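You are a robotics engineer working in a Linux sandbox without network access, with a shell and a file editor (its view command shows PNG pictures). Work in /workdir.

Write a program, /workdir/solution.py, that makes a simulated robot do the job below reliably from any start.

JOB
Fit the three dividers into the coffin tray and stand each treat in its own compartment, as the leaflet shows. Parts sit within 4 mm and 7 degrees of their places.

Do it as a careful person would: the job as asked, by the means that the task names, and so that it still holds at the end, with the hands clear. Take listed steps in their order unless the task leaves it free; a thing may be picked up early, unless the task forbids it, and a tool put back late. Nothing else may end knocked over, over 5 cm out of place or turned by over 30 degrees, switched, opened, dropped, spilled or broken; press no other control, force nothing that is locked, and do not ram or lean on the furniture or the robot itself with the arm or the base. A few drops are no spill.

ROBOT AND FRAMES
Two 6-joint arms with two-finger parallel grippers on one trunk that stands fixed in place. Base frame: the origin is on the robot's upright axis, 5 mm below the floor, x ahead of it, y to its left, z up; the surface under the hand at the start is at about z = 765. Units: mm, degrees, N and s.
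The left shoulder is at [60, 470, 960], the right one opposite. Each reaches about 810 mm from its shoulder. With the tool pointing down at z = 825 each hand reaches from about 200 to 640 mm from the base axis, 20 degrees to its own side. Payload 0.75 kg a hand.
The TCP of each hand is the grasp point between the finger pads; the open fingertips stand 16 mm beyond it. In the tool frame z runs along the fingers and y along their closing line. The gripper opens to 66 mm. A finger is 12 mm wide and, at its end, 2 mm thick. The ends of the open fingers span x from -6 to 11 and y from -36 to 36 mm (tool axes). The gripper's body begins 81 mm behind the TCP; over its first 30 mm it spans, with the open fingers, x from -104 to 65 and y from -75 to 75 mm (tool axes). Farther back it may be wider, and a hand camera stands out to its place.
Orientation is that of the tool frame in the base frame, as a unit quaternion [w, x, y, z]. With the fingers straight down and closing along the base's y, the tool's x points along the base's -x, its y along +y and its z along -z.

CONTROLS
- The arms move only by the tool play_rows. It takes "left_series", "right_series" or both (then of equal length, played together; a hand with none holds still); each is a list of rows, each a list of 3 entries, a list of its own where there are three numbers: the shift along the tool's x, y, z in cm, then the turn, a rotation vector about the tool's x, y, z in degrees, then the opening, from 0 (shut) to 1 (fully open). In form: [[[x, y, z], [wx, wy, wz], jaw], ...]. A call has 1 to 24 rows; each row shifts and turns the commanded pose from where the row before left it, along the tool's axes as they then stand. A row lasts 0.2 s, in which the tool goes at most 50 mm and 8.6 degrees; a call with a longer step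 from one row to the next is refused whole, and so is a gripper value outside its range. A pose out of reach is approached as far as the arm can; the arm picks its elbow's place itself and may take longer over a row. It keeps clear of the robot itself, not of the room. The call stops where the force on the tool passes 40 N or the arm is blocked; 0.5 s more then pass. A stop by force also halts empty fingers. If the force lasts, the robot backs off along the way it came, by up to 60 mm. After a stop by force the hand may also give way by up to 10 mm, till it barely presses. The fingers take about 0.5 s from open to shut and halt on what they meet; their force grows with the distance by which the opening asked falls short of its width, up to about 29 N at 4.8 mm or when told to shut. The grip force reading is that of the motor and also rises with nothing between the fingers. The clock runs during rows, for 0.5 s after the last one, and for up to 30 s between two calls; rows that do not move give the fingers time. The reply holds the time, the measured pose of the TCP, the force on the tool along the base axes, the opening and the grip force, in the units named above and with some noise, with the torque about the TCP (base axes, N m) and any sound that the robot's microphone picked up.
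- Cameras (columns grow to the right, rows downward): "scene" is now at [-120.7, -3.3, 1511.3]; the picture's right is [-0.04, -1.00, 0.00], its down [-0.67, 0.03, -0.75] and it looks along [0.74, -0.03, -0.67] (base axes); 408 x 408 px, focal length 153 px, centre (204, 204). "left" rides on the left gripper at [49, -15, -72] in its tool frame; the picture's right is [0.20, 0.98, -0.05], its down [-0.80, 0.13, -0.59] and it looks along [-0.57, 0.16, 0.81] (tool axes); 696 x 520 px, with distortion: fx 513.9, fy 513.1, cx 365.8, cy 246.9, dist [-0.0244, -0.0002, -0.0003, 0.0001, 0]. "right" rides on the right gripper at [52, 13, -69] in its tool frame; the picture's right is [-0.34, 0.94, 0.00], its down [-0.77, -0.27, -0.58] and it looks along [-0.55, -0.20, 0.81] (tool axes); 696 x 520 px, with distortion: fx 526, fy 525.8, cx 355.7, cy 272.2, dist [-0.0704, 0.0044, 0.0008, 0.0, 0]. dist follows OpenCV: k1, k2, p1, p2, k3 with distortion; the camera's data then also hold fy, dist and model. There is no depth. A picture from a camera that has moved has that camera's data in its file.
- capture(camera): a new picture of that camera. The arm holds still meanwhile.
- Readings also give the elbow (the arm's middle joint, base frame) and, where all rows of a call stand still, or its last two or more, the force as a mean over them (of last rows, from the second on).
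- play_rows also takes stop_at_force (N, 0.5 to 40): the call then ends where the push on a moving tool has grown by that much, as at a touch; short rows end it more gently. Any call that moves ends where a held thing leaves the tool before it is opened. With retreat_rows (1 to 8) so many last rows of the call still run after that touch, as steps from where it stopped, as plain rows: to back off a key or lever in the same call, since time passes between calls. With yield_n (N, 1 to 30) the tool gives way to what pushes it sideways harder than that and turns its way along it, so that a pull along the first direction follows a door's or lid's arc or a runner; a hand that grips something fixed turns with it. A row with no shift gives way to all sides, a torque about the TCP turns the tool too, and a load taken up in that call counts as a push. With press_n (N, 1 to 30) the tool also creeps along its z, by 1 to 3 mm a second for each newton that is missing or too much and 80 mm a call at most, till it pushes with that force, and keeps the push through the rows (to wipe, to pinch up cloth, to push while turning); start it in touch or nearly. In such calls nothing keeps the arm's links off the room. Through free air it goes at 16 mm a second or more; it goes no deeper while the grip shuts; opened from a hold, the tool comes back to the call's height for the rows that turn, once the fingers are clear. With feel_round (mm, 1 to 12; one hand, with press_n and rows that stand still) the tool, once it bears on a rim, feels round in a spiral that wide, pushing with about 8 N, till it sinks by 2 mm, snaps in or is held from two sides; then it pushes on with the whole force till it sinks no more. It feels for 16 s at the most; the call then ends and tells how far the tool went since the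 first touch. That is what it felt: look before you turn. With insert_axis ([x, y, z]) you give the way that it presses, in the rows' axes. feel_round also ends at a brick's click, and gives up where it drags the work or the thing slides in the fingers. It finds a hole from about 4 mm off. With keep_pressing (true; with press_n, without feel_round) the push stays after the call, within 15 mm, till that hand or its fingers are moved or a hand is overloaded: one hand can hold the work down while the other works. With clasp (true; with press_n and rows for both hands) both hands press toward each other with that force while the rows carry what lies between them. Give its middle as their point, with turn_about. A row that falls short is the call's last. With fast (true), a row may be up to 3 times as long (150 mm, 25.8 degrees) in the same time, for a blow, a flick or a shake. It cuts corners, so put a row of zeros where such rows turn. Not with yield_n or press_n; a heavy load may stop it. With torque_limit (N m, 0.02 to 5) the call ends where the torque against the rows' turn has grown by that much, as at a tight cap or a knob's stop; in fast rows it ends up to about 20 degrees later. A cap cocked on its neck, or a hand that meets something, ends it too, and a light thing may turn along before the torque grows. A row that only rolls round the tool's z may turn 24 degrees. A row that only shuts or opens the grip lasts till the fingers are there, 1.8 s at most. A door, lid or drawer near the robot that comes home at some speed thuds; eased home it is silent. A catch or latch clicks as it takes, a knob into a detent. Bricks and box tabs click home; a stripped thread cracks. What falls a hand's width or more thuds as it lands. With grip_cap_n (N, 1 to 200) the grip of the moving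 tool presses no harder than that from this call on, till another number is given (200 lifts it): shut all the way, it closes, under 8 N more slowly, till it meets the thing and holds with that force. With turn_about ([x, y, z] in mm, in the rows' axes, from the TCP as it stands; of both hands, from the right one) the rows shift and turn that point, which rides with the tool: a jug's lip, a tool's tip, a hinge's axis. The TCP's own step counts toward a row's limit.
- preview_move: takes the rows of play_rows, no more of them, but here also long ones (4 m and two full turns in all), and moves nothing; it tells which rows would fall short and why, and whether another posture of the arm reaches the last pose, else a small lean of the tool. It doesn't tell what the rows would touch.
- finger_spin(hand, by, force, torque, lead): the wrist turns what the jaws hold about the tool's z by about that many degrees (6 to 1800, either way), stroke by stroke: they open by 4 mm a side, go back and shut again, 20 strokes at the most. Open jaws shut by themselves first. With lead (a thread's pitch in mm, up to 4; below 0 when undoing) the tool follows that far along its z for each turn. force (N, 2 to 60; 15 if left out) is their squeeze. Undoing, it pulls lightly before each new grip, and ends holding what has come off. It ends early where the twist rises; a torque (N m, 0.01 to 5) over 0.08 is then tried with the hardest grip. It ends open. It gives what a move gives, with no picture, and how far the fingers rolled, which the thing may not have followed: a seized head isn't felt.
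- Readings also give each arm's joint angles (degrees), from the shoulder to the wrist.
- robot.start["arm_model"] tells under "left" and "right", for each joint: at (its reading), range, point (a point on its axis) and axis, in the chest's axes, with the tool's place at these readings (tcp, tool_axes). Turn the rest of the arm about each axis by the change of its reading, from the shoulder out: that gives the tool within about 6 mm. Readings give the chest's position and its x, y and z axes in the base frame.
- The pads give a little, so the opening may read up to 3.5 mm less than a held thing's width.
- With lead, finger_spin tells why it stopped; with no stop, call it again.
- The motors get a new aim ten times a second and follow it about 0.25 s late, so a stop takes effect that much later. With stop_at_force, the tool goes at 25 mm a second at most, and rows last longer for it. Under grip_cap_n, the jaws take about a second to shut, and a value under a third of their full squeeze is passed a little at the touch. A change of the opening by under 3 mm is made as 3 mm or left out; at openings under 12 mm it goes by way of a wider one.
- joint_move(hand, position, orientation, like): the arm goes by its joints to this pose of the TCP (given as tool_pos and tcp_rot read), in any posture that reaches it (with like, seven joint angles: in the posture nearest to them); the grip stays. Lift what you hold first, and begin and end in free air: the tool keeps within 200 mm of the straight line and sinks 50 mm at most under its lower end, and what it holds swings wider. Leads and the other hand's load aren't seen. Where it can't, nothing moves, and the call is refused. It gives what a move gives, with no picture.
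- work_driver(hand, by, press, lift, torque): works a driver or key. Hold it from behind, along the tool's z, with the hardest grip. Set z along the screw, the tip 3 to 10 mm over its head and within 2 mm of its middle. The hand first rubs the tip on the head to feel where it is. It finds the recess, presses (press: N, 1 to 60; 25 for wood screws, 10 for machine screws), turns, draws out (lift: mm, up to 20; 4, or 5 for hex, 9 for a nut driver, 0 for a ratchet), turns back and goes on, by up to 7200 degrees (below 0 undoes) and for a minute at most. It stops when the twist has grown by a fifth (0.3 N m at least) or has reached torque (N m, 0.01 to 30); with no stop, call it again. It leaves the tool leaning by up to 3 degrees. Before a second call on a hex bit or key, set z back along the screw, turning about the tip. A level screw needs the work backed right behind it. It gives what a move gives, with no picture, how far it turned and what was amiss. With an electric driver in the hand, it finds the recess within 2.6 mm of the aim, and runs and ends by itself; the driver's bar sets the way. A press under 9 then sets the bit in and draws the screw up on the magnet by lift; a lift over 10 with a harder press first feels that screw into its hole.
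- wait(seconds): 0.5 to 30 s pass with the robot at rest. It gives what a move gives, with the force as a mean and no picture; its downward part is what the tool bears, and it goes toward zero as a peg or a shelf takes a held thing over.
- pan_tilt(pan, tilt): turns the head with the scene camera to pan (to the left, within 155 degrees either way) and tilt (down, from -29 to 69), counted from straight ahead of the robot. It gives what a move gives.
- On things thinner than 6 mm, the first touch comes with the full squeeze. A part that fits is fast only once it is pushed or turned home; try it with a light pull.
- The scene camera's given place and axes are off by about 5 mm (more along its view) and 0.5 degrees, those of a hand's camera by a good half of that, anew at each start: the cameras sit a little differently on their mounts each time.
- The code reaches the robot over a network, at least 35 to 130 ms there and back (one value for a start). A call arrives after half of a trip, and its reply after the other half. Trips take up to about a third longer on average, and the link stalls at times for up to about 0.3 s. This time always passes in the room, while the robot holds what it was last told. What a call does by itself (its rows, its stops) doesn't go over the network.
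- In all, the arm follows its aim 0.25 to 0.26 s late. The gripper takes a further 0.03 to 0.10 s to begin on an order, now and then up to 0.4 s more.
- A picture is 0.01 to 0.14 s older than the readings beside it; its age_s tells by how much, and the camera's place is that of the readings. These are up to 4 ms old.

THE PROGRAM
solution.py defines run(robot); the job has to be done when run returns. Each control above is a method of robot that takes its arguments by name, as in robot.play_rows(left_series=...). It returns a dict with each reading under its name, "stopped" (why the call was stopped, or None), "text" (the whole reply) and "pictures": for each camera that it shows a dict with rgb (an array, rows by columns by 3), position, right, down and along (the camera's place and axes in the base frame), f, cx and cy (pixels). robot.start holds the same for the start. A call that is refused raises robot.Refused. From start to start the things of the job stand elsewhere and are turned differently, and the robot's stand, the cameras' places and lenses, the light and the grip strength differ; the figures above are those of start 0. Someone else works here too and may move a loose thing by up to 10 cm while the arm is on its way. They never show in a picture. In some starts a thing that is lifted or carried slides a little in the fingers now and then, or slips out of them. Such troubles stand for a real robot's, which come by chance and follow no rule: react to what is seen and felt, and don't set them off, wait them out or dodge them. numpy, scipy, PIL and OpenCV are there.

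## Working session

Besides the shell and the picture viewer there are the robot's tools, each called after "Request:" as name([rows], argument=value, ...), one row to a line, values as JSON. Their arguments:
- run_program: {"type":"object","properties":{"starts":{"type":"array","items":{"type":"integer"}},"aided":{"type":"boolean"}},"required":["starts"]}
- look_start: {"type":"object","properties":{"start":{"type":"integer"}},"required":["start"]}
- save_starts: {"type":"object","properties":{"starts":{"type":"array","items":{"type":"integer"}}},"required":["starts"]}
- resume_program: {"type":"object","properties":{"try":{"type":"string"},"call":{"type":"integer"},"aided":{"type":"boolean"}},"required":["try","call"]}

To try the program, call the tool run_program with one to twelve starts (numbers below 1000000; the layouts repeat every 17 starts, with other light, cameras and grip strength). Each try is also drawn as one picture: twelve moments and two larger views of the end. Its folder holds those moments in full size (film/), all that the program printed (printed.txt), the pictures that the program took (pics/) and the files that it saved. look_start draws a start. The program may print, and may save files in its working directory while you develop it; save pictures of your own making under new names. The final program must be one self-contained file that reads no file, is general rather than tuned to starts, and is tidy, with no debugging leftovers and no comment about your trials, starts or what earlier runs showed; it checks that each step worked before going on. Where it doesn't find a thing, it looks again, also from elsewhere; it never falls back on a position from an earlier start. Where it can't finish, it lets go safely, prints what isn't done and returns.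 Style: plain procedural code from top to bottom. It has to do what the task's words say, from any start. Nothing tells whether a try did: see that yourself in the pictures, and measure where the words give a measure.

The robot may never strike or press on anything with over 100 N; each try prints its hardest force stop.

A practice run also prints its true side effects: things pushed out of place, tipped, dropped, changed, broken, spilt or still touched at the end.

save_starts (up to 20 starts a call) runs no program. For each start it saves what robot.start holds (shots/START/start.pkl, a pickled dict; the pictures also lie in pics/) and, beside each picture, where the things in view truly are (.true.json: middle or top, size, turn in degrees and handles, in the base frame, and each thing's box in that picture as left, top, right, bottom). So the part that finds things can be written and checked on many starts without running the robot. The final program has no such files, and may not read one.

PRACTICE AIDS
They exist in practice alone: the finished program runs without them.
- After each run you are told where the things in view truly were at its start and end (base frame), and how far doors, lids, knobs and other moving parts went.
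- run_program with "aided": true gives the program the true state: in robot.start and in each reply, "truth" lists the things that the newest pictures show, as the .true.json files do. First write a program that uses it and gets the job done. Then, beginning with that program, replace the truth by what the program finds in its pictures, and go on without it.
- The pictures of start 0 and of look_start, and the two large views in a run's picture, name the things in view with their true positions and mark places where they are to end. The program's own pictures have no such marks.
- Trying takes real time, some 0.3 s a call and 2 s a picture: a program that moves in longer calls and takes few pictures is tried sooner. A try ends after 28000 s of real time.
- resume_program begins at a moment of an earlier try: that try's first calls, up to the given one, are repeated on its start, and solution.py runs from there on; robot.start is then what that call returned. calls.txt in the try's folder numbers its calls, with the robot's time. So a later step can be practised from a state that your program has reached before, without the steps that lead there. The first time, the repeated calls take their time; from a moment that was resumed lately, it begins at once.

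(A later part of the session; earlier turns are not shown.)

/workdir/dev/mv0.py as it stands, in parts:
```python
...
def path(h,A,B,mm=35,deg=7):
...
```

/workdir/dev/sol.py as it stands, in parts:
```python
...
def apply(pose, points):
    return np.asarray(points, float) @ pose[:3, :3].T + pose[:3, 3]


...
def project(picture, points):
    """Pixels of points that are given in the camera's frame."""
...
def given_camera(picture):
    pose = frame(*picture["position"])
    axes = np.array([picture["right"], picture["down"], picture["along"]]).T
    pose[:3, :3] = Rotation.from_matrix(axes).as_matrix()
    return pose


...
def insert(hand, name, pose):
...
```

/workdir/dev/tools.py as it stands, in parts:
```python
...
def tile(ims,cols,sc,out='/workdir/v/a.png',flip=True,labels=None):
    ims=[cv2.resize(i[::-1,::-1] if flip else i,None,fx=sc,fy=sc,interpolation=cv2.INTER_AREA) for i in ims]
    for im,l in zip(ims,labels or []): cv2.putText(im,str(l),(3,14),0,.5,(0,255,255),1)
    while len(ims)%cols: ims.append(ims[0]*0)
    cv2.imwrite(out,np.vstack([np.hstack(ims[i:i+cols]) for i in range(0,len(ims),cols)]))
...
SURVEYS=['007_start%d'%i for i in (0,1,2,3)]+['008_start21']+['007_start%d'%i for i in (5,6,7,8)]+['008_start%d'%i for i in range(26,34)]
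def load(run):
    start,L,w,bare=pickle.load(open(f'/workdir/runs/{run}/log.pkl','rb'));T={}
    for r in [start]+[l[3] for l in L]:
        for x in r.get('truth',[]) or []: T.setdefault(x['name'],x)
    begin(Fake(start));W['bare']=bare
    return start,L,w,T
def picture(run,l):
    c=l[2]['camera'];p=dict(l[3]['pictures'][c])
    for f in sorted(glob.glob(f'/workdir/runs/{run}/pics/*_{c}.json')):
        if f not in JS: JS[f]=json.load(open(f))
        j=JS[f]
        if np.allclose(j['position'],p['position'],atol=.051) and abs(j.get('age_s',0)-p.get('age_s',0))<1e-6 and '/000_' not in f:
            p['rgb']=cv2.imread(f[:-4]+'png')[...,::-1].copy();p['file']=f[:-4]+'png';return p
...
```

```bash
cd /workdir && cat src/50_find.py src/60_motion.py src/65_travel.py
```

```text
def bare_room(points):
    return W["bare"](points)


# ---------------------------------------------------------------- moving

STIFFNESS = np.array([80, 80, 80, 40, 40, 10]) * 1000.0  # N mm per radian
HAND_LOAD = (0, 0, -2.85), (11, 0, -84)  # the weight that the motors don't allow for, and its place


def yielding(hand, q, force, point):
    """How far the joints give way to a force, in base axes, at a point of the tool."""
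    work = np.array([apply(forward(hand, q + step), point) @ force for step in 1e-5 * np.eye(7, 6)])
    return (work[:6] - work[6]) / 1e-5 / STIFFNESS


def resting_aim(hand):
    """The command under which the arm stands where it is."""
    q = W["q"][hand]
    return forward(hand, q - yielding(hand, q, *HAND_LOAD))


def read_pose(reply, hand):
    w, x, y, z = reply[hand + "_tcp_rot"]
    pose = frame(*reply[hand + "_tool_pos"])
    pose[:3, :3] = Rotation.from_quat([x, y, z, w]).as_matrix()
    return pose


def begin(robot):
    start = robot.start
    W.clear()
    W.update({"robot": robot, "random": np.random.default_rng(0), "on": {}, "base": {},
              "hand shapes": {}, "x": np.zeros(2 + 6 * len(BLOCKS))})
    W["x"][:2] = 760, 1
    W["skyline"] = np.arange(-800.0, 801, 10), np.zeros(161)
    W["P"] = np.diag(np.r_[10, 0.06, np.zeros(6 * len(BLOCKS))] ** 2)
    for key in ("shoulder", "q", "aim", "gap", "jaw", "bracket", "lens", "sag", "play"):
        W[key] = {}
    for hand in HANDS:
        model = start["arm_model"][hand]
        point = np.array(model["point"])
        upper = point[3] - point[1]
        crook = np.arccos(upper[2] / norm(upper)) * np.sign(upper[:2] @ (point[5] - point[1])[:2])
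        crook -= model["at"][1] * DEG
        W["links"] = (norm(upper) * np.sin(crook), norm(upper) * np.cos(crook),
                      norm(point[5] - point[3]), norm(model["tcp"] - point[5]))
        W["shoulder"][hand] = start["chest position"] + point[1]
    for hand in HANDS:
        W["q"][hand] = inverse(hand, read_pose(start, hand))
        W["aim"][hand] = resting_aim(hand)
        W["gap"][hand] = W["jaw"][hand] = FULL_GAP
        W["lens"][hand] = start["pictures"][hand]
        W["bracket"][hand] = inv(read_pose(start, hand)) @ given_camera(start["pictures"][hand])
        W["sag"][hand] = np.zeros(6)
        W["play"][hand] = np.array([0.31, 0.55, 0.43, 0.08, 0.08, 0.3]) * DEG
        loosen((hand, "joints"), np.array([0.8, 0.6, 0.8, 2.2, 1.8, 3]) * DEG)
        loosen((hand, "mount"), doubt(2, 3.5, 0.3, 0.3))
        loosen((hand, "flex"), FLEX)


def play(hand, aims, **options):
    """Plays one row for each of these commanded poses. False if the call was cut short."""
    for first in range(0, len(aims), 24):
        rows = []
        for aim in aims[first:first + 24]:
            step = unframe(inv(W["aim"][hand]) @ aim)
            step *= min(1, 49 / (norm(step[:3]) + 1e-9), 8.5 * DEG / (norm(step[3:]) + 1e-9))
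            step = step.round(7)
            rows.append([(step[:3] / 10).tolist(), (step[3:] / DEG).tolist(), float(W["jaw"][hand] / FULL_GAP)])
            W["aim"][hand] = W["aim"][hand] @ frame(*step)
        reply = W["robot"].play_rows(**{hand + "_series": rows}, **options)
        for each in HANDS:
            W["gap"][each] = reply[each + "_opening"]
        note_joints(hand, read_pose(reply, hand))
        if reply["stopped"] or "out of reach" in reply["text"]:
            W["aim"][hand] = resting_aim(hand)
            return False
    return True


def set_jaw(hand, gap, rows=2, **options):
    W["jaw"][hand] = min(gap, FULL_GAP)
    return play(hand, [W["aim"][hand]] * rows, **options)


def waypoints(hand, start, goal, pace, eased=False):
    """Poses from start to goal, at most pace mm apart. Wide turns are made by the wrist's joints."""
    step, wrist = unframe(inv(start) @ goal), frame(z=-W["links"][3])
    first, last = inverse(hand, start), inverse(hand, goal)
    wide = norm(step[3:]) > 12 * DEG or norm(goal[:2, 3] - start[:2, 3]) > 60
    way = max(norm(step[:3]), 300 * norm(step[3:]), 160 * wide * np.abs(last - first).max())
    shares = np.linspace(0, 1, int(way / pace * (1.5 if eased else 1)) + 2)[1:]
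    poses = []
    for share in shares ** 2 * (3 - 2 * shares) if eased else shares:
        pose = start @ frame(*step * share)
        if wide:
            centre = ((1 - share) * start @ wrist + share * goal @ wrist)[:3, 3]
            arm = inverse(hand, frame(*centre) @ inv(wrist))[:3]
            height, pose = pose[2, 3], forward(hand, np.r_[arm, (first + share * (last - first))[3:]])
            pose[2, 3] = height
        poses.append(pose)
    return poses


def learn_lag(hand, before):
    """Refines each joint's sag and friction by how it trails its aim after a short, free move."""
    q, play_width = W["q"][hand], W["play"][hand]
    lag = inverse(hand, W["aim"][hand]) - inverse(hand, resting_aim(hand)) + W["sag"][hand]
    way = np.sign(q - before) * (np.abs(q - before) > 0.12 * DEG)
    surprise = np.clip(lag - np.where(way, way * play_width, lag.clip(-play_width, play_width)), -DEG, DEG)
    W["sag"][hand] = np.clip(W["sag"][hand] - 0.2 * surprise, -0.7 * DEG, 0.7 * DEG)
    W["play"][hand] = np.clip(play_width + 0.1 * way * surprise, 0.03 * DEG, DEG)


def follow(hand, poses, push=(0, 0, 0), point=PAD):
    """Leads the true tool through the poses, aiming each joint past its sag and friction.

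    With push, that point of the tool builds up this force on the way.
    """
    unflex = inv(frame(*W["x"][AT[hand, "flex"]]))
    joints = np.array([inverse(hand, pose @ unflex) for pose in poses]) - W["x"][AT[hand, "joints"]]
    steps = np.diff(np.vstack([W["q"][hand], joints]), axis=0)
    ways = np.clip(steps * min(len(poses), 6) / (0.12 * DEG), -1, 1) ** 3
    aims = []
    for row, (q, way) in enumerate(zip(joints, ways), 1):
        lead = way * W["play"][hand] - W["sag"][hand] - yielding(hand, q, *HAND_LOAD)
        aims.append(forward(hand, q + lead + yielding(hand, q, np.array(push) * min(1, 1.5 * row / len(poses)), point)))
    return play(hand, aims + aims[-1:])


def move(hand, goal, pace=8.0):
    """A short, straight move through free air."""
    before = W["q"][hand]
    done = follow(hand, waypoints(hand, where(hand), goal, pace))
    if done:
        learn_lag(hand, before)
    return done


def press(hand, goal, push, point=PAD, rows=5):
    """A slow move in touch, which ends pushing with the given force."""
    poses = waypoints(hand, where(hand), goal, min(2.5, apart(where(hand), goal) / rows + 0.01))
    return follow(hand, poses, push, point)


def apart(a, b):
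    """How far two poses differ, with a degree counted as 1 mm."""
    step = unframe(inv(a) @ b)
    return max(norm(step[:3]), norm(step[3:]) / DEG)


def settle(hand, goal, within=1.0, tries=4, pace=6.0):
    """Moves to the goal and corrects until the tool is there. False if a call was cut short."""
    for _ in range(tries):
        if not move(hand, goal, pace):
            return False
        if apart(where(hand), goal) < within:
            break
    return True


# ---------------------------------------------------------------- keeping clear

def surroundings(hand=None, but=()):
    """Solids and surface points of the table and the things; for a hand, the other hand as well."""
    but = tuple(but) + ((held_by(hand),) if hand else ())
    solids = thing_solids(but) + [np.array([[0, 0, 1, -table_z()]])]
    points = [cloud(name) for name in W["on"] if name not in but] + [np.zeros((1, 3))]
    if hand:
        other = OTHER[hand]
        parts, skin = hand_shape(other, W["gap"][other])
        for sunk in (0, 40) if held_by(other) else (0,):
            pose = frame(z=-sunk) @ where(other)
            solids += [planes - [0, 0, 0, 12] for planes in placed(parts, pose)]
            points.append(apply(pose, skin[::2]))
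    return solids, np.vstack(points)


def clearance(hand, pose, gap, around):
    solids, points = hand_shape(hand, gap)
    return min(gaps(apply(pose, points), around[0]).min(), gaps(apply(inv(pose), around[1]), solids).min())


def overreach(hand, pose):
    """How far the hand stands out behind the things of the job, where the leaflet and the like are."""
    x, y, z = apply(pose, hand_shape(hand, FULL_GAP)[1]).T
    return max(0, (x - np.interp(y, *W["skyline"]) - 0.2 * (z - table_z())).max())


def note_skyline():
    """Keeps, for each y, the x up to which the room above the table is known to be free."""
    points = np.vstack([cloud(name) for name in W["on"]])
    y, x = W["skyline"]
    behind = points[:, 0] - 0.6 * np.maximum(np.abs(y[:, None] - points[:, 1]) - 20, 0)
    W["skyline"] = y, np.maximum(x, behind.max(1).clip(where("tray")[0, 3]) + 15)


def bearing(hand, point):
    out = point[:2] - W["shoulder"][hand][:2]
    return np.arctan2(out[1], out[0])


def raised(hand, pose, level):
    """The pose lifted to that level, and drawn toward the shoulder if it is then out of reach."""
    pose = frame(z=max(0, level - pose[2, 3])) @ pose
    for _ in range(30):
        if inverse(hand, pose)[2] > 20 * DEG:
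            break
        way = bearing(hand, pose[:3, 3])
        pose = frame(-2 * np.cos(way), -2 * np.sin(way)) @ pose
    return pose


def travel(hand, goal):
    """Goes up, across and down to the goal, only as high as hand and load need to pass."""
    start, load, around = where(hand), held_by(hand), surroundings(hand)
    carried = apply(inv(start), cloud(load)) if load else np.zeros((1, 3))

    def free(pose):
        return min(clearance(hand, pose, W["jaw"][hand] or W["gap"][hand], around),
                   gaps(apply(pose, carried), around[0]).min()) > 15

    lowest = min(start[2, 3], goal[2, 3])
    if len(W["on"]) < len(THINGS) and norm(goal[:2, 3] - start[:2, 3]) > 15:
        lowest = max(lowest, table_z() + 115)
    for level in np.arange(lowest, max(lowest, table_z() + 150) + 11, 10):
        up, over = raised(hand, start, level), raised(hand, goal, level)
        if all(free(pose) for pose in [up] + waypoints(hand, up, over, 15)):
            break
    else:
        if apart(where(OTHER[hand]), parking(OTHER[hand])) > 40 and not held_by(OTHER[hand]):
            return park(OTHER[hand]) and travel(hand, goal)
    legs = [(a, b) for a, b in ((start, up), (up, over), (over, goal)) if apart(a, b) > 0.5]
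    poses = [pose for a, b in legs for pose in waypoints(hand, a, b, 24 if load else 36, eased=True)]
    return follow(hand, poses or [goal])


def parking(hand):
    return tool_pose(W["shoulder"][hand] + [210, 0, 40], 0, 0)


def park(hand):
    """Takes the hand straight up and then home, out of the way of the other."""
    start, goal = where(hand), parking(hand)
    if apart(start, goal) < 40:
        return True
    up = raised(hand, start, table_z() + 125)
    return follow(hand, waypoints(hand, start, up, 30, eased=True) + waypoints(hand, up, goal, 40, eased=True))


# ---------------------------------------------------------------- choosing views

def viewpoint(hand, point, distance, azimuth, lean):
    """The tool pose from which the camera sees the point just past the fingertips."""
    eye = W["bracket"][hand][:3, 3]
    sight = np.array([9, 0, 16]) - eye
    pose = tool_pose((0, 0, 0), azimuth, lean)
    pose[:3, 3] = point - pose[:3, :3] @ (eye + distance * sight / norm(sight))
    return pose


def best_view(hand, points, but=(), azimuth=None, lean=10 * DEG):
    """The safe pose that shows the points best, near the wished azimuth and lean, and its cost."""
    centre = (points.min(0) + points.max(0)) / 2
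    around = surroundings(hand)
    screens = thing_solids(but) + hand_solids(OTHER[hand])
    natural = bearing(hand, centre)
    size = np.array(W["lens"][hand]["rgb"].shape[1::-1])
    best = None, np.inf
    for turn, tip, distance in product(np.arange(-120, 121, 15) * DEG, np.arange(-20, 41, 10) * DEG,
                                       (140, 175, 215, 260, 320, 400)):
        cost = distance / 120 + 0.4 * turn ** 2 + 2 * (tip - lean) ** 2
        if azimuth is not None:
            cost += 3 * wrap(natural + turn - azimuth) ** 2
        pose = viewpoint(hand, centre, distance, natural + turn, tip)
        if cost > best[1] or joint_room(hand, pose) < 6:
            continue
        if len(W["on"]) < len(THINGS) and pose[2, 3] < table_z() + 110:
            continue
        eye = pose @ W["bracket"][hand]
        framed = (np.abs(project(W["lens"][hand], apply(inv(eye), points)) - size / 2) < size / 2 - 25).all(1)
        fingers = placed(hand_shape(hand, FULL_GAP)[0][:2], pose)
        cost += 6 * np.mean(~framed | hidden(points, eye[:3, 3], screens + fingers, -1))
        cost += (overreach(hand, pose) / 15) ** 2
        if cost < best[1] and clearance(hand, pose, FULL_GAP, around) > 25:
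            best = pose, cost
    return best


def go_and_look(hand, points, *names, **wishes):
    """Takes the open hand to a good view of the points and looks. None if there is no such view."""
    pose = best_view(hand, points, names, **wishes)[0]
    if pose is None:
        return None
    travel(hand, pose)
    set_jaw(hand, FULL_GAP)
    return look(hand, *names)
```

```bash
cd /workdir && cat src/70_plan.py src/80_job.py
```

```text
# ---------------------------------------------------------------- choosing grips

def seat(name):
    """A part's place in the tray's frame."""
    x, y, turn = PLACES[name]
    return frame(x * scale(), y * scale(), FLOOR * scale(), rz=turn)


def like_turns(name):
    """The turns, in degrees, after which a part looks the same."""
    if name in ("ghost", "middle divider"):
        return (0,)
    return (0, 180) if name in DIVIDERS else tuple(range(0, 360, 15))


def width(name):
    return GRIP_WIDTH.get(name, THICKNESS) * scale()


def grips(name):
    """Ways to hold an upright part: turn about it and lean in degrees, and mm along it."""
    if name in TREATS:
        return list(product(range(0, 360, 15), range(-10, 41, 5), (0,)))
    reach = HALF_LENGTH[name] * scale() - 20
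    return list(product((0, 180), range(-35, 41, 5), [u for u in range(-64, 65, 8) if 10 < abs(u) < reach]))


def grip_pose(name, grip):
    """The tool in the part's frame."""
    turn, lean, along = grip
    height = GRIP_HEIGHT[name] * scale() if name in TREATS else HEIGHT * scale() - 10
    return tool_pose((along, 0, height), turn * DEG, lean * DEG) @ frame(*-PAD)


def pose_cost(hand, pose, gap, around, wanted=7):
    """What speaks against working at this pose: tight joints, tight room, reaching far back."""
    room = joint_room(hand, pose)
    if room < 0 or joint_room(hand, frame(z=40) @ pose) < 0:
        return np.inf
    free = clearance(hand, pose, gap, around)
    if free < 0:
        return np.inf
    return (max(0, 20 - room) / 10) ** 2 + (2.3 * max(0, 1 - free / wanted)) ** 2 + (overreach(hand, pose) / 25) ** 2


def grip_costs(name, pose, keys, taking):
    """The cost of each (hand, grip) that can take the part, or let go of it, at this pose."""
    around = surroundings(but=[name])
    gap, wanted = (width(name) + 16, 9) if taking else (width(name) + 7, 6)
    costs = {(hand, grip): pose_cost(hand, pose @ grip_pose(name, grip), gap, around, wanted)
             + 0.4 * (grip[1] / 30) ** 2 + (grip[2] / 70) ** 2 for hand, grip in keys}
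    return {key: cost for key, cost in costs.items() if cost < np.inf}


def seat_costs(name, tray):
    """For each (hand, grip), the least cost of putting the part in, and the part's turn for it."""
    costs = {}
    for (hand, grip), cost in grip_costs(name, tray @ seat(name), product(HANDS, grips(name)), False).items():
        for turn in like_turns(name):
            key = hand, ((grip[0] - turn) % 360, grip[1], -grip[2] if turn else grip[2])
            costs[key] = min(costs.get(key, (np.inf, 0)), (cost, turn))
    return costs


def cheapest(costs, count):
    ranked = sorted(costs, key=costs.get)
    return [key for hand in HANDS for key in [k for k in ranked if k[0] == hand][:count]]


def resting_places(name):
    """Poses on the bare table, between the arms, where a part can stand to be gripped anew."""
    solids = thing_solids([name])
    spots = box(np.arange(230, 520, 10), np.arange(-200, 201, 20), (table_z(),))
    stretch = np.max([norm(spots[:, :2] - W["shoulder"][hand][:2], axis=1) for hand in HANDS], 0)
    half = HALF_LENGTH.get(name, 0) * scale()
    places = []
    for turn in np.arange(0, 360, 15) * DEG:
        points = (spots[:, None] + apply(frame(rz=turn), box(np.linspace(-half, half, 5), (0,), (15,)))).reshape(-1, 3)
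        free = gaps(points, solids) - (25 if name in TREATS else 0)
        room = np.minimum(free, bare_room(points) - 10).reshape(-1, 5).min(1)
        cost = np.where(room > 10, (np.maximum(45 - room, 0) / 20) ** 2, np.inf)
        best = np.argmin(cost + (np.maximum(stretch - 540, 0) / 70) ** 2)
        places.append((frame(*spots[best], rz=turn), cost[best]))
    return [place for place in places if place[1] < np.inf]


def plan_move(name):
    """The best next move of a part: cost, hand, grip, what it goes onto and its pose there."""
    here = grip_costs(name, where(name), product(HANDS, grips(name)), True)
    there = seat_costs(name, where("tray"))
    plans = [(here[key] + there[key][0], *key, "tray", seat(name) @ frame(rz=there[key][1] * DEG))
             for key in here if key in there]
    if here and there and min([plan[0] for plan in plans], default=np.inf) > 4:
        for pose, cost in resting_places(name):
            down = grip_costs(name, pose, cheapest(here, 30), False)
            up = grip_costs(name, pose, cheapest(there, 30), True)
            if down and up:
                key = min(down, key=lambda k: here[k] + down[k])
                cost += 3.5 + here[key] + down[key] + min(up[k] + there[k][0] for k in up)
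                plans.append((cost, *key, "table", inv(where("table")) @ pose))
    return min(plans, key=lambda plan: plan[0], default=None)


# ---------------------------------------------------------------- handling

def holding(hand):
    """Whether the fingers are still as far apart as their load is wide."""
    name = held_by(hand)
    return name is not None and 0.3 * width(name) < W["gap"][hand] < width(name) + 8


def pick(hand, name, grip):
    def target():
        return where(name) @ grip_pose(name, grip)

    travel(hand, frame(z=22) @ target() @ frame(z=-40))
    set_jaw(hand, FULL_GAP)
    if not look(hand, name)["seen"][name]:
        say("pick: not seen", name)
        return False
    move(hand, frame(z=8) @ target() @ frame(z=-24))
    if not look(hand, name)["seen"][name]:
        say("pick: not seen 2", name)
    set_jaw(hand, width(name) + 16)
    ok = settle(hand, target(), 1.5, 3)
    e0 = unframe(inv(target()) @ where(hand))[:3]
    set_jaw(hand, 0, rows=4, grip_cap_n=3.5 if name in TREATS else 200)
    in_hand = inv(where(hand)) @ where(name)
    pad = apply(inv(in_hand), PAD)
    if name in DIVIDERS:
        normal = in_hand[:3, 1] * np.sign(in_hand[1, 1])
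        in_hand = frame(*PAD, *np.cross(normal, [0, 1, 0])) @ frame(*-PAD) @ in_hand
        in_hand[1, 3] -= apply(in_hand, pad * [1, 0, 1])[1]
        spread = np.array([3, 0.3, 1.5, 0.8 * DEG, 1.5 * DEG, 0.6 * DEG])
    else:
        in_hand[1, 3] -= apply(in_hand, pad * [0, 0, 1])[1]
        spread = doubt(1, 1, 1.5, 0)
    put(name, hand, where(hand) @ in_hand, spread)
    say("picked", name, hand, grip, "err", e0, "gap", W["gap"][hand], "of", round(width(name), 1))
    move(hand, raised(hand, where(hand), where(hand)[2, 3] + 25))
    return holding(hand)


def tool_for(hand, goal):
    """The tool pose that brings the hand's load to the goal."""
    return goal @ inv(where(held_by(hand))) @ where(hand)


def watch(name):
    return [look(hand, name)["seen"][name] for hand in HANDS]


def corners(name, goal):
    """How far a divider's two lower corners are from where they belong: along, aside and up."""
    ends = box(np.array([-1, 1]) * HALF_LENGTH[name] * scale(), (0,), (0,))
    return apply(inv(goal) @ where(name), ends) - ends


def jostled(name):
    loosen("tray", doubt(1.5, 0, 0, 0.7))
    loosen(name, np.array([1, 0.1, 1, 0.4 * DEG, 2 * DEG, 0.3 * DEG]))


def insert(hand, name, pose):
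    def at(up, aside=0.0, roll=0.0):
        return tool_for(hand, where("tray") @ pose @ frame(0, aside, up, rx=roll))

    def errors():
        return (corners(name, where("tray") @ pose) - [0, 0, mouth]).T

    cross = name in SLOT_END
    mouth = (RIM - FLOOR if cross else HEIGHT) * scale()
    slant = (1.3, 9 * DEG) if cross else (0, 0)
    nudges = 0
    for _ in range(12):
        if nudges == 0:
            settle(hand, at(mouth + 7, *slant), 1.5, 2)
            watch(name)
            settle(hand, at(mouth + 3, *slant), 1.0)
            press(hand, at(mouth - 2.5, *slant), (0, 0, -0.1))
        jostled(name)
        watch(name)
        along, aside, up = errors()
        say(name[:3], nudges, along[:1], aside, up)
        if up.max() < -1.8:
            break
        nudges += 1
        if nudges > 3 or abs(along[0]) > 2.8 or aside.min() < -1.2 or aside.max() > 4:
            nudges = 0
            continue
        stuck = np.clip(aside + 0.3, 0.1, 1) * np.where(up > -1.8, 1, 0.3)
        point = apply(inv(where(hand)) @ where(name), [HALF_LENGTH[name] * (stuck[1] - stuck[0]) / stuck.sum(), 0, 0])
        force = np.array([np.clip(-0.6 * along[0], -1, 1), -0.7 - 0.6 * nudges, -0.2 * nudges])
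        press(hand, at(min(up.mean(), 0) + mouth - 4, -0.5, slant[1]), (where("tray") @ pose)[:3, :3] @ force, point, 9)
    else:
        return False
    if W.get("test"):
        return True
    for up, push in ((mouth - 13, 0.5), (-2, 2), (-2, 5)):
        press(hand, at(up), (0, 0, -push))
        jostled(name)
        s = watch(name)
        say("down", s, *corners(name, where("tray") @ pose).T)
        if errors()[2].max() < 1 - mouth:
            break
    return True


def set_down(hand, name, onto, pose):
    def at(up):
        return tool_for(hand, frame(z=up) @ where(onto) @ pose)

    travel(hand, raised(hand, at(0), at(42)[2, 3]))
    if not holding(hand):
        return False
    points = np.vstack([cloud(name), apply(where(onto) @ pose, SHAPES[name]["cloud"] * scale())])
    v = go_and_look(OTHER[hand], points, name, lean=20 * DEG)
    v2 = look(hand, name)
    say("carried", v and v["seen"], v2["seen"], "in hand", W["x"][AT[name]] * [1, 1, 1, 57, 57, 57])
    if name in DIVIDERS and onto == "tray":
        if not insert(hand, name, pose):
            return False
    else:
        settle(hand, at(30), 2, 2)
        settle(hand, at(5), 1.5, 2)
        s = watch(name)
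        settle(hand, at(3), 1.0)
        press(hand, at(-1), (0, 0, -0.4), rows=3)
        say("lowered", s, unframe(inv(where(onto) @ pose) @ where(name)) * [1, 1, 1, 57, 57, 57])
    set_jaw(hand, W["gap"][hand] + (8 if name in TREATS else 14), rows=3)
    now = inv(where(onto)) @ where(name)
    put(name, onto, where(onto) @ frame(*now[:2, 3], pose[2, 3], rz=heading(now)), doubt(1.5, 1.5, 1, 0 if name in TREATS else 1))
    move(hand, frame(z=25) @ where(hand) @ frame(z=-15), 5)
    move(hand, frame(z=10) @ where(hand) @ frame(z=-30))
    set_jaw(hand, FULL_GAP)
    s = watch(name)
    say("released", s, unframe(inv(where(onto) @ pose) @ where(name)) * [1, 1, 1, 57, 57, 57])
    return True


def bring(name):
    for _ in range(3):
        plan = plan_move(name)
        if plan is None:
            return False
        cost, hand, grip, onto, pose = plan
        park(OTHER[hand])
        if not (pick(hand, name, grip) and set_down(hand, name, onto, pose)):
            return False
        if onto == "tray":
            return True
    return False
```

```bash
cd /workdir && cat dev/hooks.py dev/aided.py dev/tools.py dev/show.py
```

```text
# ================= dev hooks
import pickle, time, copy, traceback
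np.set_printoptions(precision=1, suppress=True, linewidth=200)
TN={'tray':'coffin tray','long divider':'long cross divider','short divider':'short cross divider','middle divider':'middle divider','ghost':'meringue ghost','marshmallow':'lime marshmallow','cupcake':'mini cupcake','brownie':'cobweb brownie','pumpkin':'pumpkin cake'}
LOG=[];TRUTH={}
def truepose(t): return frame(*t['centre'][:2],t['foot_top_z'][0],rz=t['yaw']*DEG)
def snap():
    return copy.deepcopy({k:v for k,v in W.items() if k not in('robot','lens','hand shapes','bare','map','views')})
class Spy:
    def __init__(s,r):
        s.r=r;s.start=r.start;s.Refused=r.Refused;s.n=0
        for x in r.start.get('truth',[]): TRUTH[x['name']]=x
    def __getattr__(s,k):
        def f(**a):
            s.n+=1
            w=snap() if k=='capture' else None
            r=getattr(s.r,k)(**a)
            for x in r.get('truth',[]) or []: TRUTH[x['name']]=x
            rr=dict(r);rr['pictures']={c:{q:v for q,v in p.items() if q!='rgb'} for c,p in (r.get('pictures') or {}).items()}
            LOG.append((s.n,k,a,rr,w))
            if r.get('stopped') or 'out of reach' in r.get('text',''): print('#%d STOP'%s.n,str(r.get('stopped'))[:110],[x[x.find('(')-7:][:130] for x in r['text'].split('\n') if 'out of reach' in x])
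            return r
        return f
def say(*a): print('#%d'%W['robot'].n,*a)
def wrapped(main):
    def go(robot):
        t=time.process_time();spy=Spy(robot)
        try: main(spy)
        except Exception: print(traceback.format_exc())
        pickle.dump((dict(robot.start),LOG,snap(),W.get('bare')),open('log.pkl','wb'))
        print('cpu',round(time.process_time()-t),'calls',spy.n)
    return go
def from_truth(names):
    t=TRUTH['coffin tray']
    for n in names:
        if n=='tray': put('tray','table',frame(z=table_z()-t['foot_top_z'][0])@truepose(t),doubt(10,0,0,4))
        else: put(n,'table',where('tray')@inv(truepose(t))@truepose(TRUTH[TN[n]]),doubt(4,1.5,.3,0 if n in TREATS else 2))
def verdict():
    W['robot'].capture(camera='scene')
    t=TRUTH['coffin tray'];s=t['size'][0]/269;o=[];good=True
    for n in THINGS[1:]:
        x=TRUTH[TN[n]];r=inv(truepose(t))@truepose(x);p=PLACES[n]
        e=r[:3,3]-np.array([p[0],p[1],FLOOR])*s
        a=min(abs(wrap(heading(r)-p[2]-k*DEG)) for k in like_turns(n))/DEG if len(like_turns(n))<3 else 0
        o.append('%s %.1f/%d/%d'%(n[:3],norm(e),a,x['tilt']));good&=bool(norm(e)<4 and a<7 and x['tilt']<7)
    print('VERDICT','OK' if good else 'FAIL',' '.join(o))
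def aided(robot):
    begin(robot)
    ok=[find_own_fingers(prepare(robot.start['pictures'][h],h)) for h in HANDS]
    for h in HANDS: park(h)
    robot.pan_tilt(pan=0,tilt=50)
    robot.capture(camera='scene')
    from_truth(['tray']);note_skyline()
    x0=where('tray')[0,3]
    global bare_room
    bare_room=lambda p:p[:,0]-max(x0-190,230)
    for h in HANDS:
        go_and_look(h,cloud('tray'),'tray');park(h)
    from_truth(THINGS[1:]);note_skyline()
    for h in HANDS:
        for group in (DIVIDERS,TREATS):
            pts=np.vstack([cloud(n) for n in group]);c=pts.mean(0)
            if (c[1]>where('tray')[1,3])!=(h=='left'): continue
            for turn in (-30,30):
                v=go_and_look(h,pts[::4],*group,azimuth=bearing(h,c)+turn*DEG)
                if not all(v['seen'][n] for n in group): say(v['seen'])
        park(h)
    for n in sum(STEPS,()):
        if not bring(n): say('FAILED',n);break
    for h in HANDS: park(h)
    verdict()
run=wrapped(aided)
import sys,pickle,json,time,glob
sys.path.insert(0,'/workdir/dev')
import numpy as np,cv2,sol
from sol import *
np.set_printoptions(precision=2,suppress=True,linewidth=200)
TN={'tray':'coffin tray','long divider':'long cross divider','short divider':'short cross divider','middle divider':'middle divider','ghost':'meringue ghost','marshmallow':'lime marshmallow','cupcake':'mini cupcake','brownie':'cobweb brownie','pumpkin':'pumpkin cake'}
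RUNS=('004_start0','004_start1','004_start3','004_start6','004_start14')
class Fake:
    def __init__(s,start): s.start=start
def draw(pic,uv,good=None,im=None):
    im=pic['rgb'][...,::-1].copy() if im is None else im
    for i,p in enumerate(uv): cv2.circle(im,(int(p[0]*8),int(p[1]*8)),8,(0,255,0) if good is None or good[i] else (255,0,255),-1,cv2.LINE_AA,3)
    return im
def tile(ims,cols,sc,out='/workdir/v/a.png',flip=True,labels=None):
    ims=[cv2.resize(i[::-1,::-1] if flip else i,None,fx=sc,fy=sc,interpolation=cv2.INTER_AREA) for i in ims]
    for im,l in zip(ims,labels or []): cv2.putText(im,str(l),(3,14),0,.5,(0,255,255),1)
    while len(ims)%cols: ims.append(ims[0]*0)
    cv2.imwrite(out,np.vstack([np.hstack(ims[i:i+cols]) for i in range(0,len(ims),cols)]))
def truepose(t): return frame(*t['centre'][:2],t['foot_top_z'][0],rz=t['yaw']*DEG)
def oldviews(run):
    L=pickle.load(open(f'/workdir/runs/{run}/log.pkl','rb'));T={};out=[]
    for t,r in L:
        for x in r.get('truth',[]): T[x['name']]=x
    for t,r in L:
        if t[0]!='cap': last=(t,r)
        elif t[1]!='scene': out.append((t[1],r['pictures'][t[1]],last[1],last[0]))
    return out,T,L[0][1]
def shot_truth(i):
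    t={}
    for c in ('scene','left','right'):
        for x in json.load(open(f'/workdir/shots/{i%17}/pics/000_{c}.true.json'))['things']: t.setdefault(x['name'],x)
    return t
SURVEYS=['007_start%d'%i for i in (0,1,2,3)]+['008_start21']+['007_start%d'%i for i in (5,6,7,8)]+['008_start%d'%i for i in range(26,34)]
def load(run):
    start,L,w,bare=pickle.load(open(f'/workdir/runs/{run}/log.pkl','rb'));T={}
    for r in [start]+[l[3] for l in L]:
        for x in r.get('truth',[]) or []: T.setdefault(x['name'],x)
    begin(Fake(start));W['bare']=bare
    return start,L,w,T
def picture(run,l):
    c=l[2]['camera'];p=dict(l[3]['pictures'][c])
    for f in sorted(glob.glob(f'/workdir/runs/{run}/pics/*_{c}.json')):
        if f not in JS: JS[f]=json.load(open(f))
        j=JS[f]
        if np.allclose(j['position'],p['position'],atol=.051) and abs(j.get('age_s',0)-p.get('age_s',0))<1e-6 and '/000_' not in f:
            p['rgb']=cv2.imread(f[:-4]+'png')[...,::-1].copy();p['file']=f[:-4]+'png';return p
JS={}
# usage: show.py run name zoom cols calls...   (replays look at these captures, draws fitted edges round the named thing)
import sys;sys.path.insert(0,'/workdir/dev')
from tools import *
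run,name,zoom,cols=sys.argv[1],[n for n in THINGS if n.startswith(sys.argv[2])][0],float(sys.argv[3]),int(sys.argv[4])
start,L,w,T=load(run);ims=[];fits=[];of=sol.fit_thing
def ft(view,n,*a):
    f=of(view,n,*a)
    if f: fits.append((n,f))
    return f
sol.fit_thing=ft;labels=[]
for c in sys.argv[5:]:
    raw=c.endswith('r');c=int(c.rstrip('r'))
    l=[l for l in L if l[0]<=c and l[1]=='capture' and l[2]['camera']!='scene'][-1];h=l[2]['camera'];p=picture(run,l);W.update(pickle.loads(pickle.dumps(l[4])))
    W['robot'].capture=lambda camera:{'pictures':{h:p}};fits.clear();v=look(h,name)
    m=project(p,apply(inv(camera(h)),middle(name))) if zoom>1 and name in W['on'] else np.array([348,260]);wd=min(1600//cols,int(696*zoom));ht=wd*3//4
    A=np.array([[-zoom,0,wd/2+zoom*m[0]],[0,-zoom,ht/2+zoom*m[1]]]);im=cv2.warpAffine(p['rgb'][...,::-1].copy(),A,(wd,ht),flags=cv2.INTER_CUBIC)
    if not raw:
        for n,f in fits: draw(p,f['uv']@A[:,:2].T+A[:,2],f['good'],im)
    ims.append(im);labels.append('%d%s '%(l[0],h[0])+' '.join('%s %.2f/%d'%(n[:2],f['quality'],len(f['good'])) for n,f in fits))
tile(ims,cols,1,flip=False,labels=labels)
```

View /workdir/start0/pics/000_scene.png

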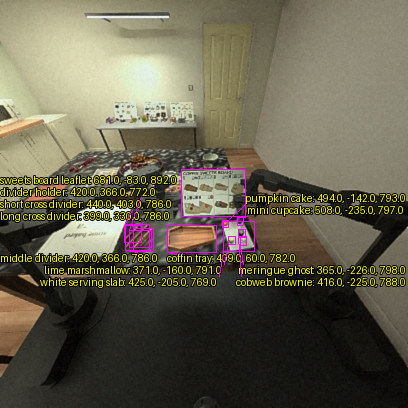

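```bash
cd /workdir && ls runs | tr '\n' ' '; cat dev/gather.py dev/ortho.py dev/mont.py; ls runs/007_start0 runs/007_start0/pics; du -sh runs; df -h . | tail -1
```

```text
002_start1 003_start0 004_start0 004_start1 004_start14 004_start3 004_start6 005_start0 006_start1 007_start0 007_start1 007_start2 007_start3 007_start4 007_start5 007_start6 007_start7 007_start8 008_start21 008_start26 008_start27 008_start28 008_start29 008_start30 008_start31 008_start32 008_start33 009_start0 010_start0 010_start1 011_start1 011_start10 011_start2 def gather(robot):
    begin(robot)
    ok=[find_own_fingers(prepare(robot.start['pictures'][h],h)) for h in HANDS]
    if not all(ok): print('fingers',ok)
    for h in HANDS: park(h)
    robot.pan_tilt(pan=0,tilt=50)
    robot.capture(camera='scene')
    from_truth(['tray']);note_skyline()
    for h in HANDS:
        v=go_and_look(h,cloud('tray'),'tray')
        if not v['seen']['tray']: say('tray missed')
        for group in (DIVIDERS,TREATS):
            c=np.mean([TRUTH[TN[n]]['centre'] for n in group if TN[n] in TRUTH],0)
            if (c[1]>where('tray')[1,3])!=(h=='left'): continue
            pts=c+box((-80,0,80),(-70,0,70),(0,))
            for turn in (0,-40,40):
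                go_and_look(h,pts,azimuth=bearing(h,c)+turn*DEG)
        park(h)
run=wrapped(gather)
import json,pickle,numpy as np,cv2
def truth(i):
    t={}
    for c in ('scene','left','right'):
        for x in json.load(open(f'/workdir/shots/{i}/pics/000_{c}.true.json'))['things']: t.setdefault(x['name'],x)
    return t
if __name__=='__main__':
  ims=[]
  for i in range(17):
    s=pickle.load(open(f'shots/{i}/start.pkl','rb'));t=truth(i);p=s['pictures']['scene'];z=t['coffin tray']['foot_top_z'][0]
    k=2.7
    X,Y=np.meshgrid(np.arange(850,150,-k),np.arange(550,-550,-k),indexing='ij')
    P=np.stack([X,Y,X*0+z],-1)-p['position'];d=P@p['along']
    im=cv2.remap(p['rgb'][...,::-1].copy(),(p['cx']-.5+p['f']*(P@p['right'])/d).astype('f4'),(p['cy']-.5+p['f']*(P@p['down'])/d).astype('f4'),cv2.INTER_CUBIC)
    for sy in(470,-470):
        for r,c in((595,(0,255,0)),(695,(0,255,255))): cv2.circle(im,(int((550-sy)/k),int((850-60)/k)),int(r/k),c,1)
    cv2.putText(im,str(i),(5,250),0,0.7,(0,0,255),2);ims.append(im)
  ims+= [ims[0]*0]*3
  cv2.imwrite('v/a.png',np.vstack([np.hstack(ims[r*4:r*4+4]) for r in range(5)]))
import sys,cv2,numpy as np
# usage: mont.py out cols scale files...
out,cols,sc=sys.argv[1],int(sys.argv[2]),float(sys.argv[3])
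ims=[]
for f in sys.argv[4:]:
    im=cv2.imread(f)
    if im.shape[:2]==(520,696): im=im[::-1,::-1].copy()
    im=cv2.resize(im,(int(696*sc),int(520*sc)),interpolation=cv2.INTER_AREA if sc<1 else cv2.INTER_CUBIC)
    cv2.putText(im,'/'.join(f.split('/')[-3:]).replace('pics/','').replace('runs/',''),(4,14),0,0.45,(0,255,255),1)
    ims.append(im)
while len(ims)%cols: ims.append(ims[0]*0)
cv2.imwrite(out,np.vstack([np.hstack(ims[i:i+cols]) for i in range(0,len(ims),cols)]))
runs/007_start0:
calls.txt
film
film.png
log.pkl
pics
printed.txt
solution.py

runs/007_start0/pics:
000_left.json
000_left.png
000_right.json
000_right.png
000_scene.json
000_scene.png
005_scene.json
005_scene.png
009_left.json
009_left.png
012_left.json
012_left.png
016_left.json
016_left.png
020_left.json
020_left.png
025_right.json
025_right.png
028_right.json
028_right.png
032_right.json
032_right.png
036_right.json
036_right.png
1.1G	runs
/dev/vda        252G  2.5G   79G   4% /
```

```bash
cd /workdir && cat > /tmp/o1.py <<'E'
import sys;sys.path.insert(0,'/workdir/dev')
from tools import *
ims=[]
for i,run in enumerate(SURVEYS):
    start,L,w,T=load(run);l=[l for l in L if l[1]=='capture'][0];p=picture(run,l)
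    k=3.0
    X,Y=np.meshgrid(np.arange(800,150,-k),np.arange(590,-590,-k),indexing='ij')
    uv=project(p,apply(inv(given_camera(p)),np.stack([X,Y,X*0+765],-1))).astype('f4')
    im=cv2.remap(p['rgb'][...,::-1].copy(),uv,None,cv2.INTER_CUBIC);ims.append(im)
tile(ims,4,1,flip=False,labels=range(17))
E
python3 /tmp/o1.py
```

```text
(no output)
```

View /workdir/v/a.png

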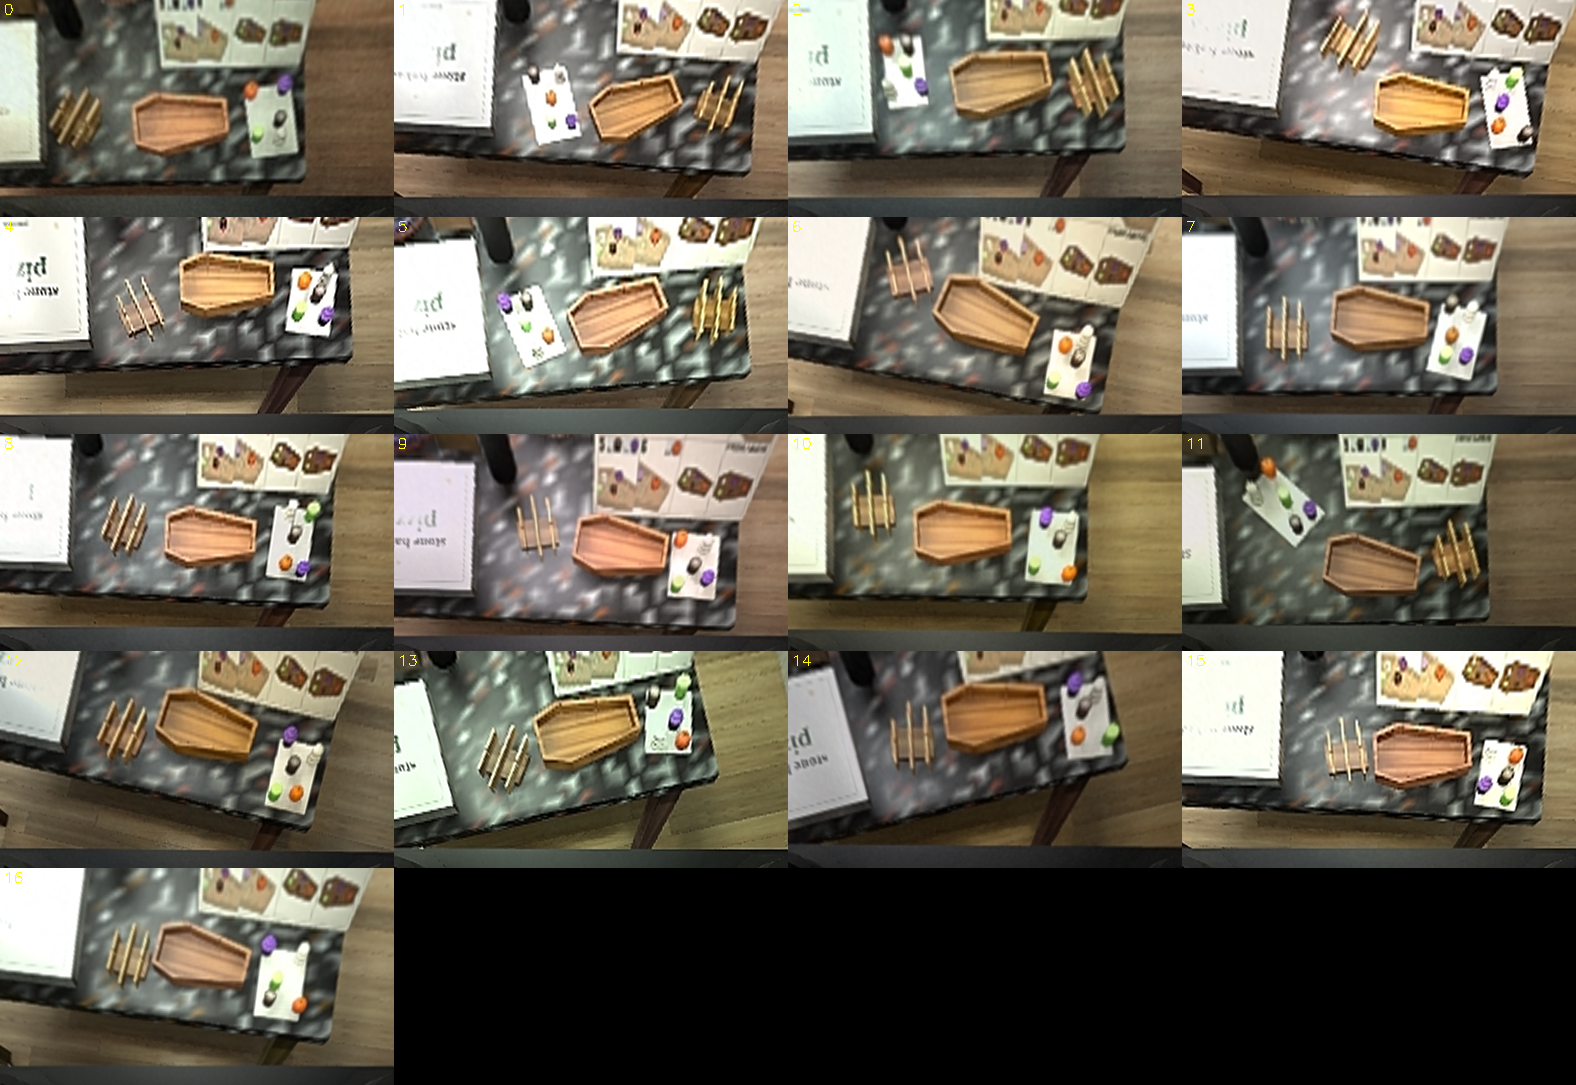

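```bash
cd /workdir && cat > /tmp/o2.py <<'E'
import sys;sys.path.insert(0,'/workdir/dev')
from tools import *
ims=[];lab=[]
for i in (0,3,5,9,11,13):
    run=SURVEYS[i]
    start,L,w,T=load(run);ls=[l for l in L if l[1]=='capture'][1:]
    for j in (1,5,6) if i not in (5,11) else (5,1,2):
        ims.append(picture(run,ls[j])['rgb'][...,::-1].copy());lab.append('%d/%d'%(i,j))
tile(ims,6,.38,labels=lab)
E
python3 /tmp/o2.py
```

```text
(no output)
```

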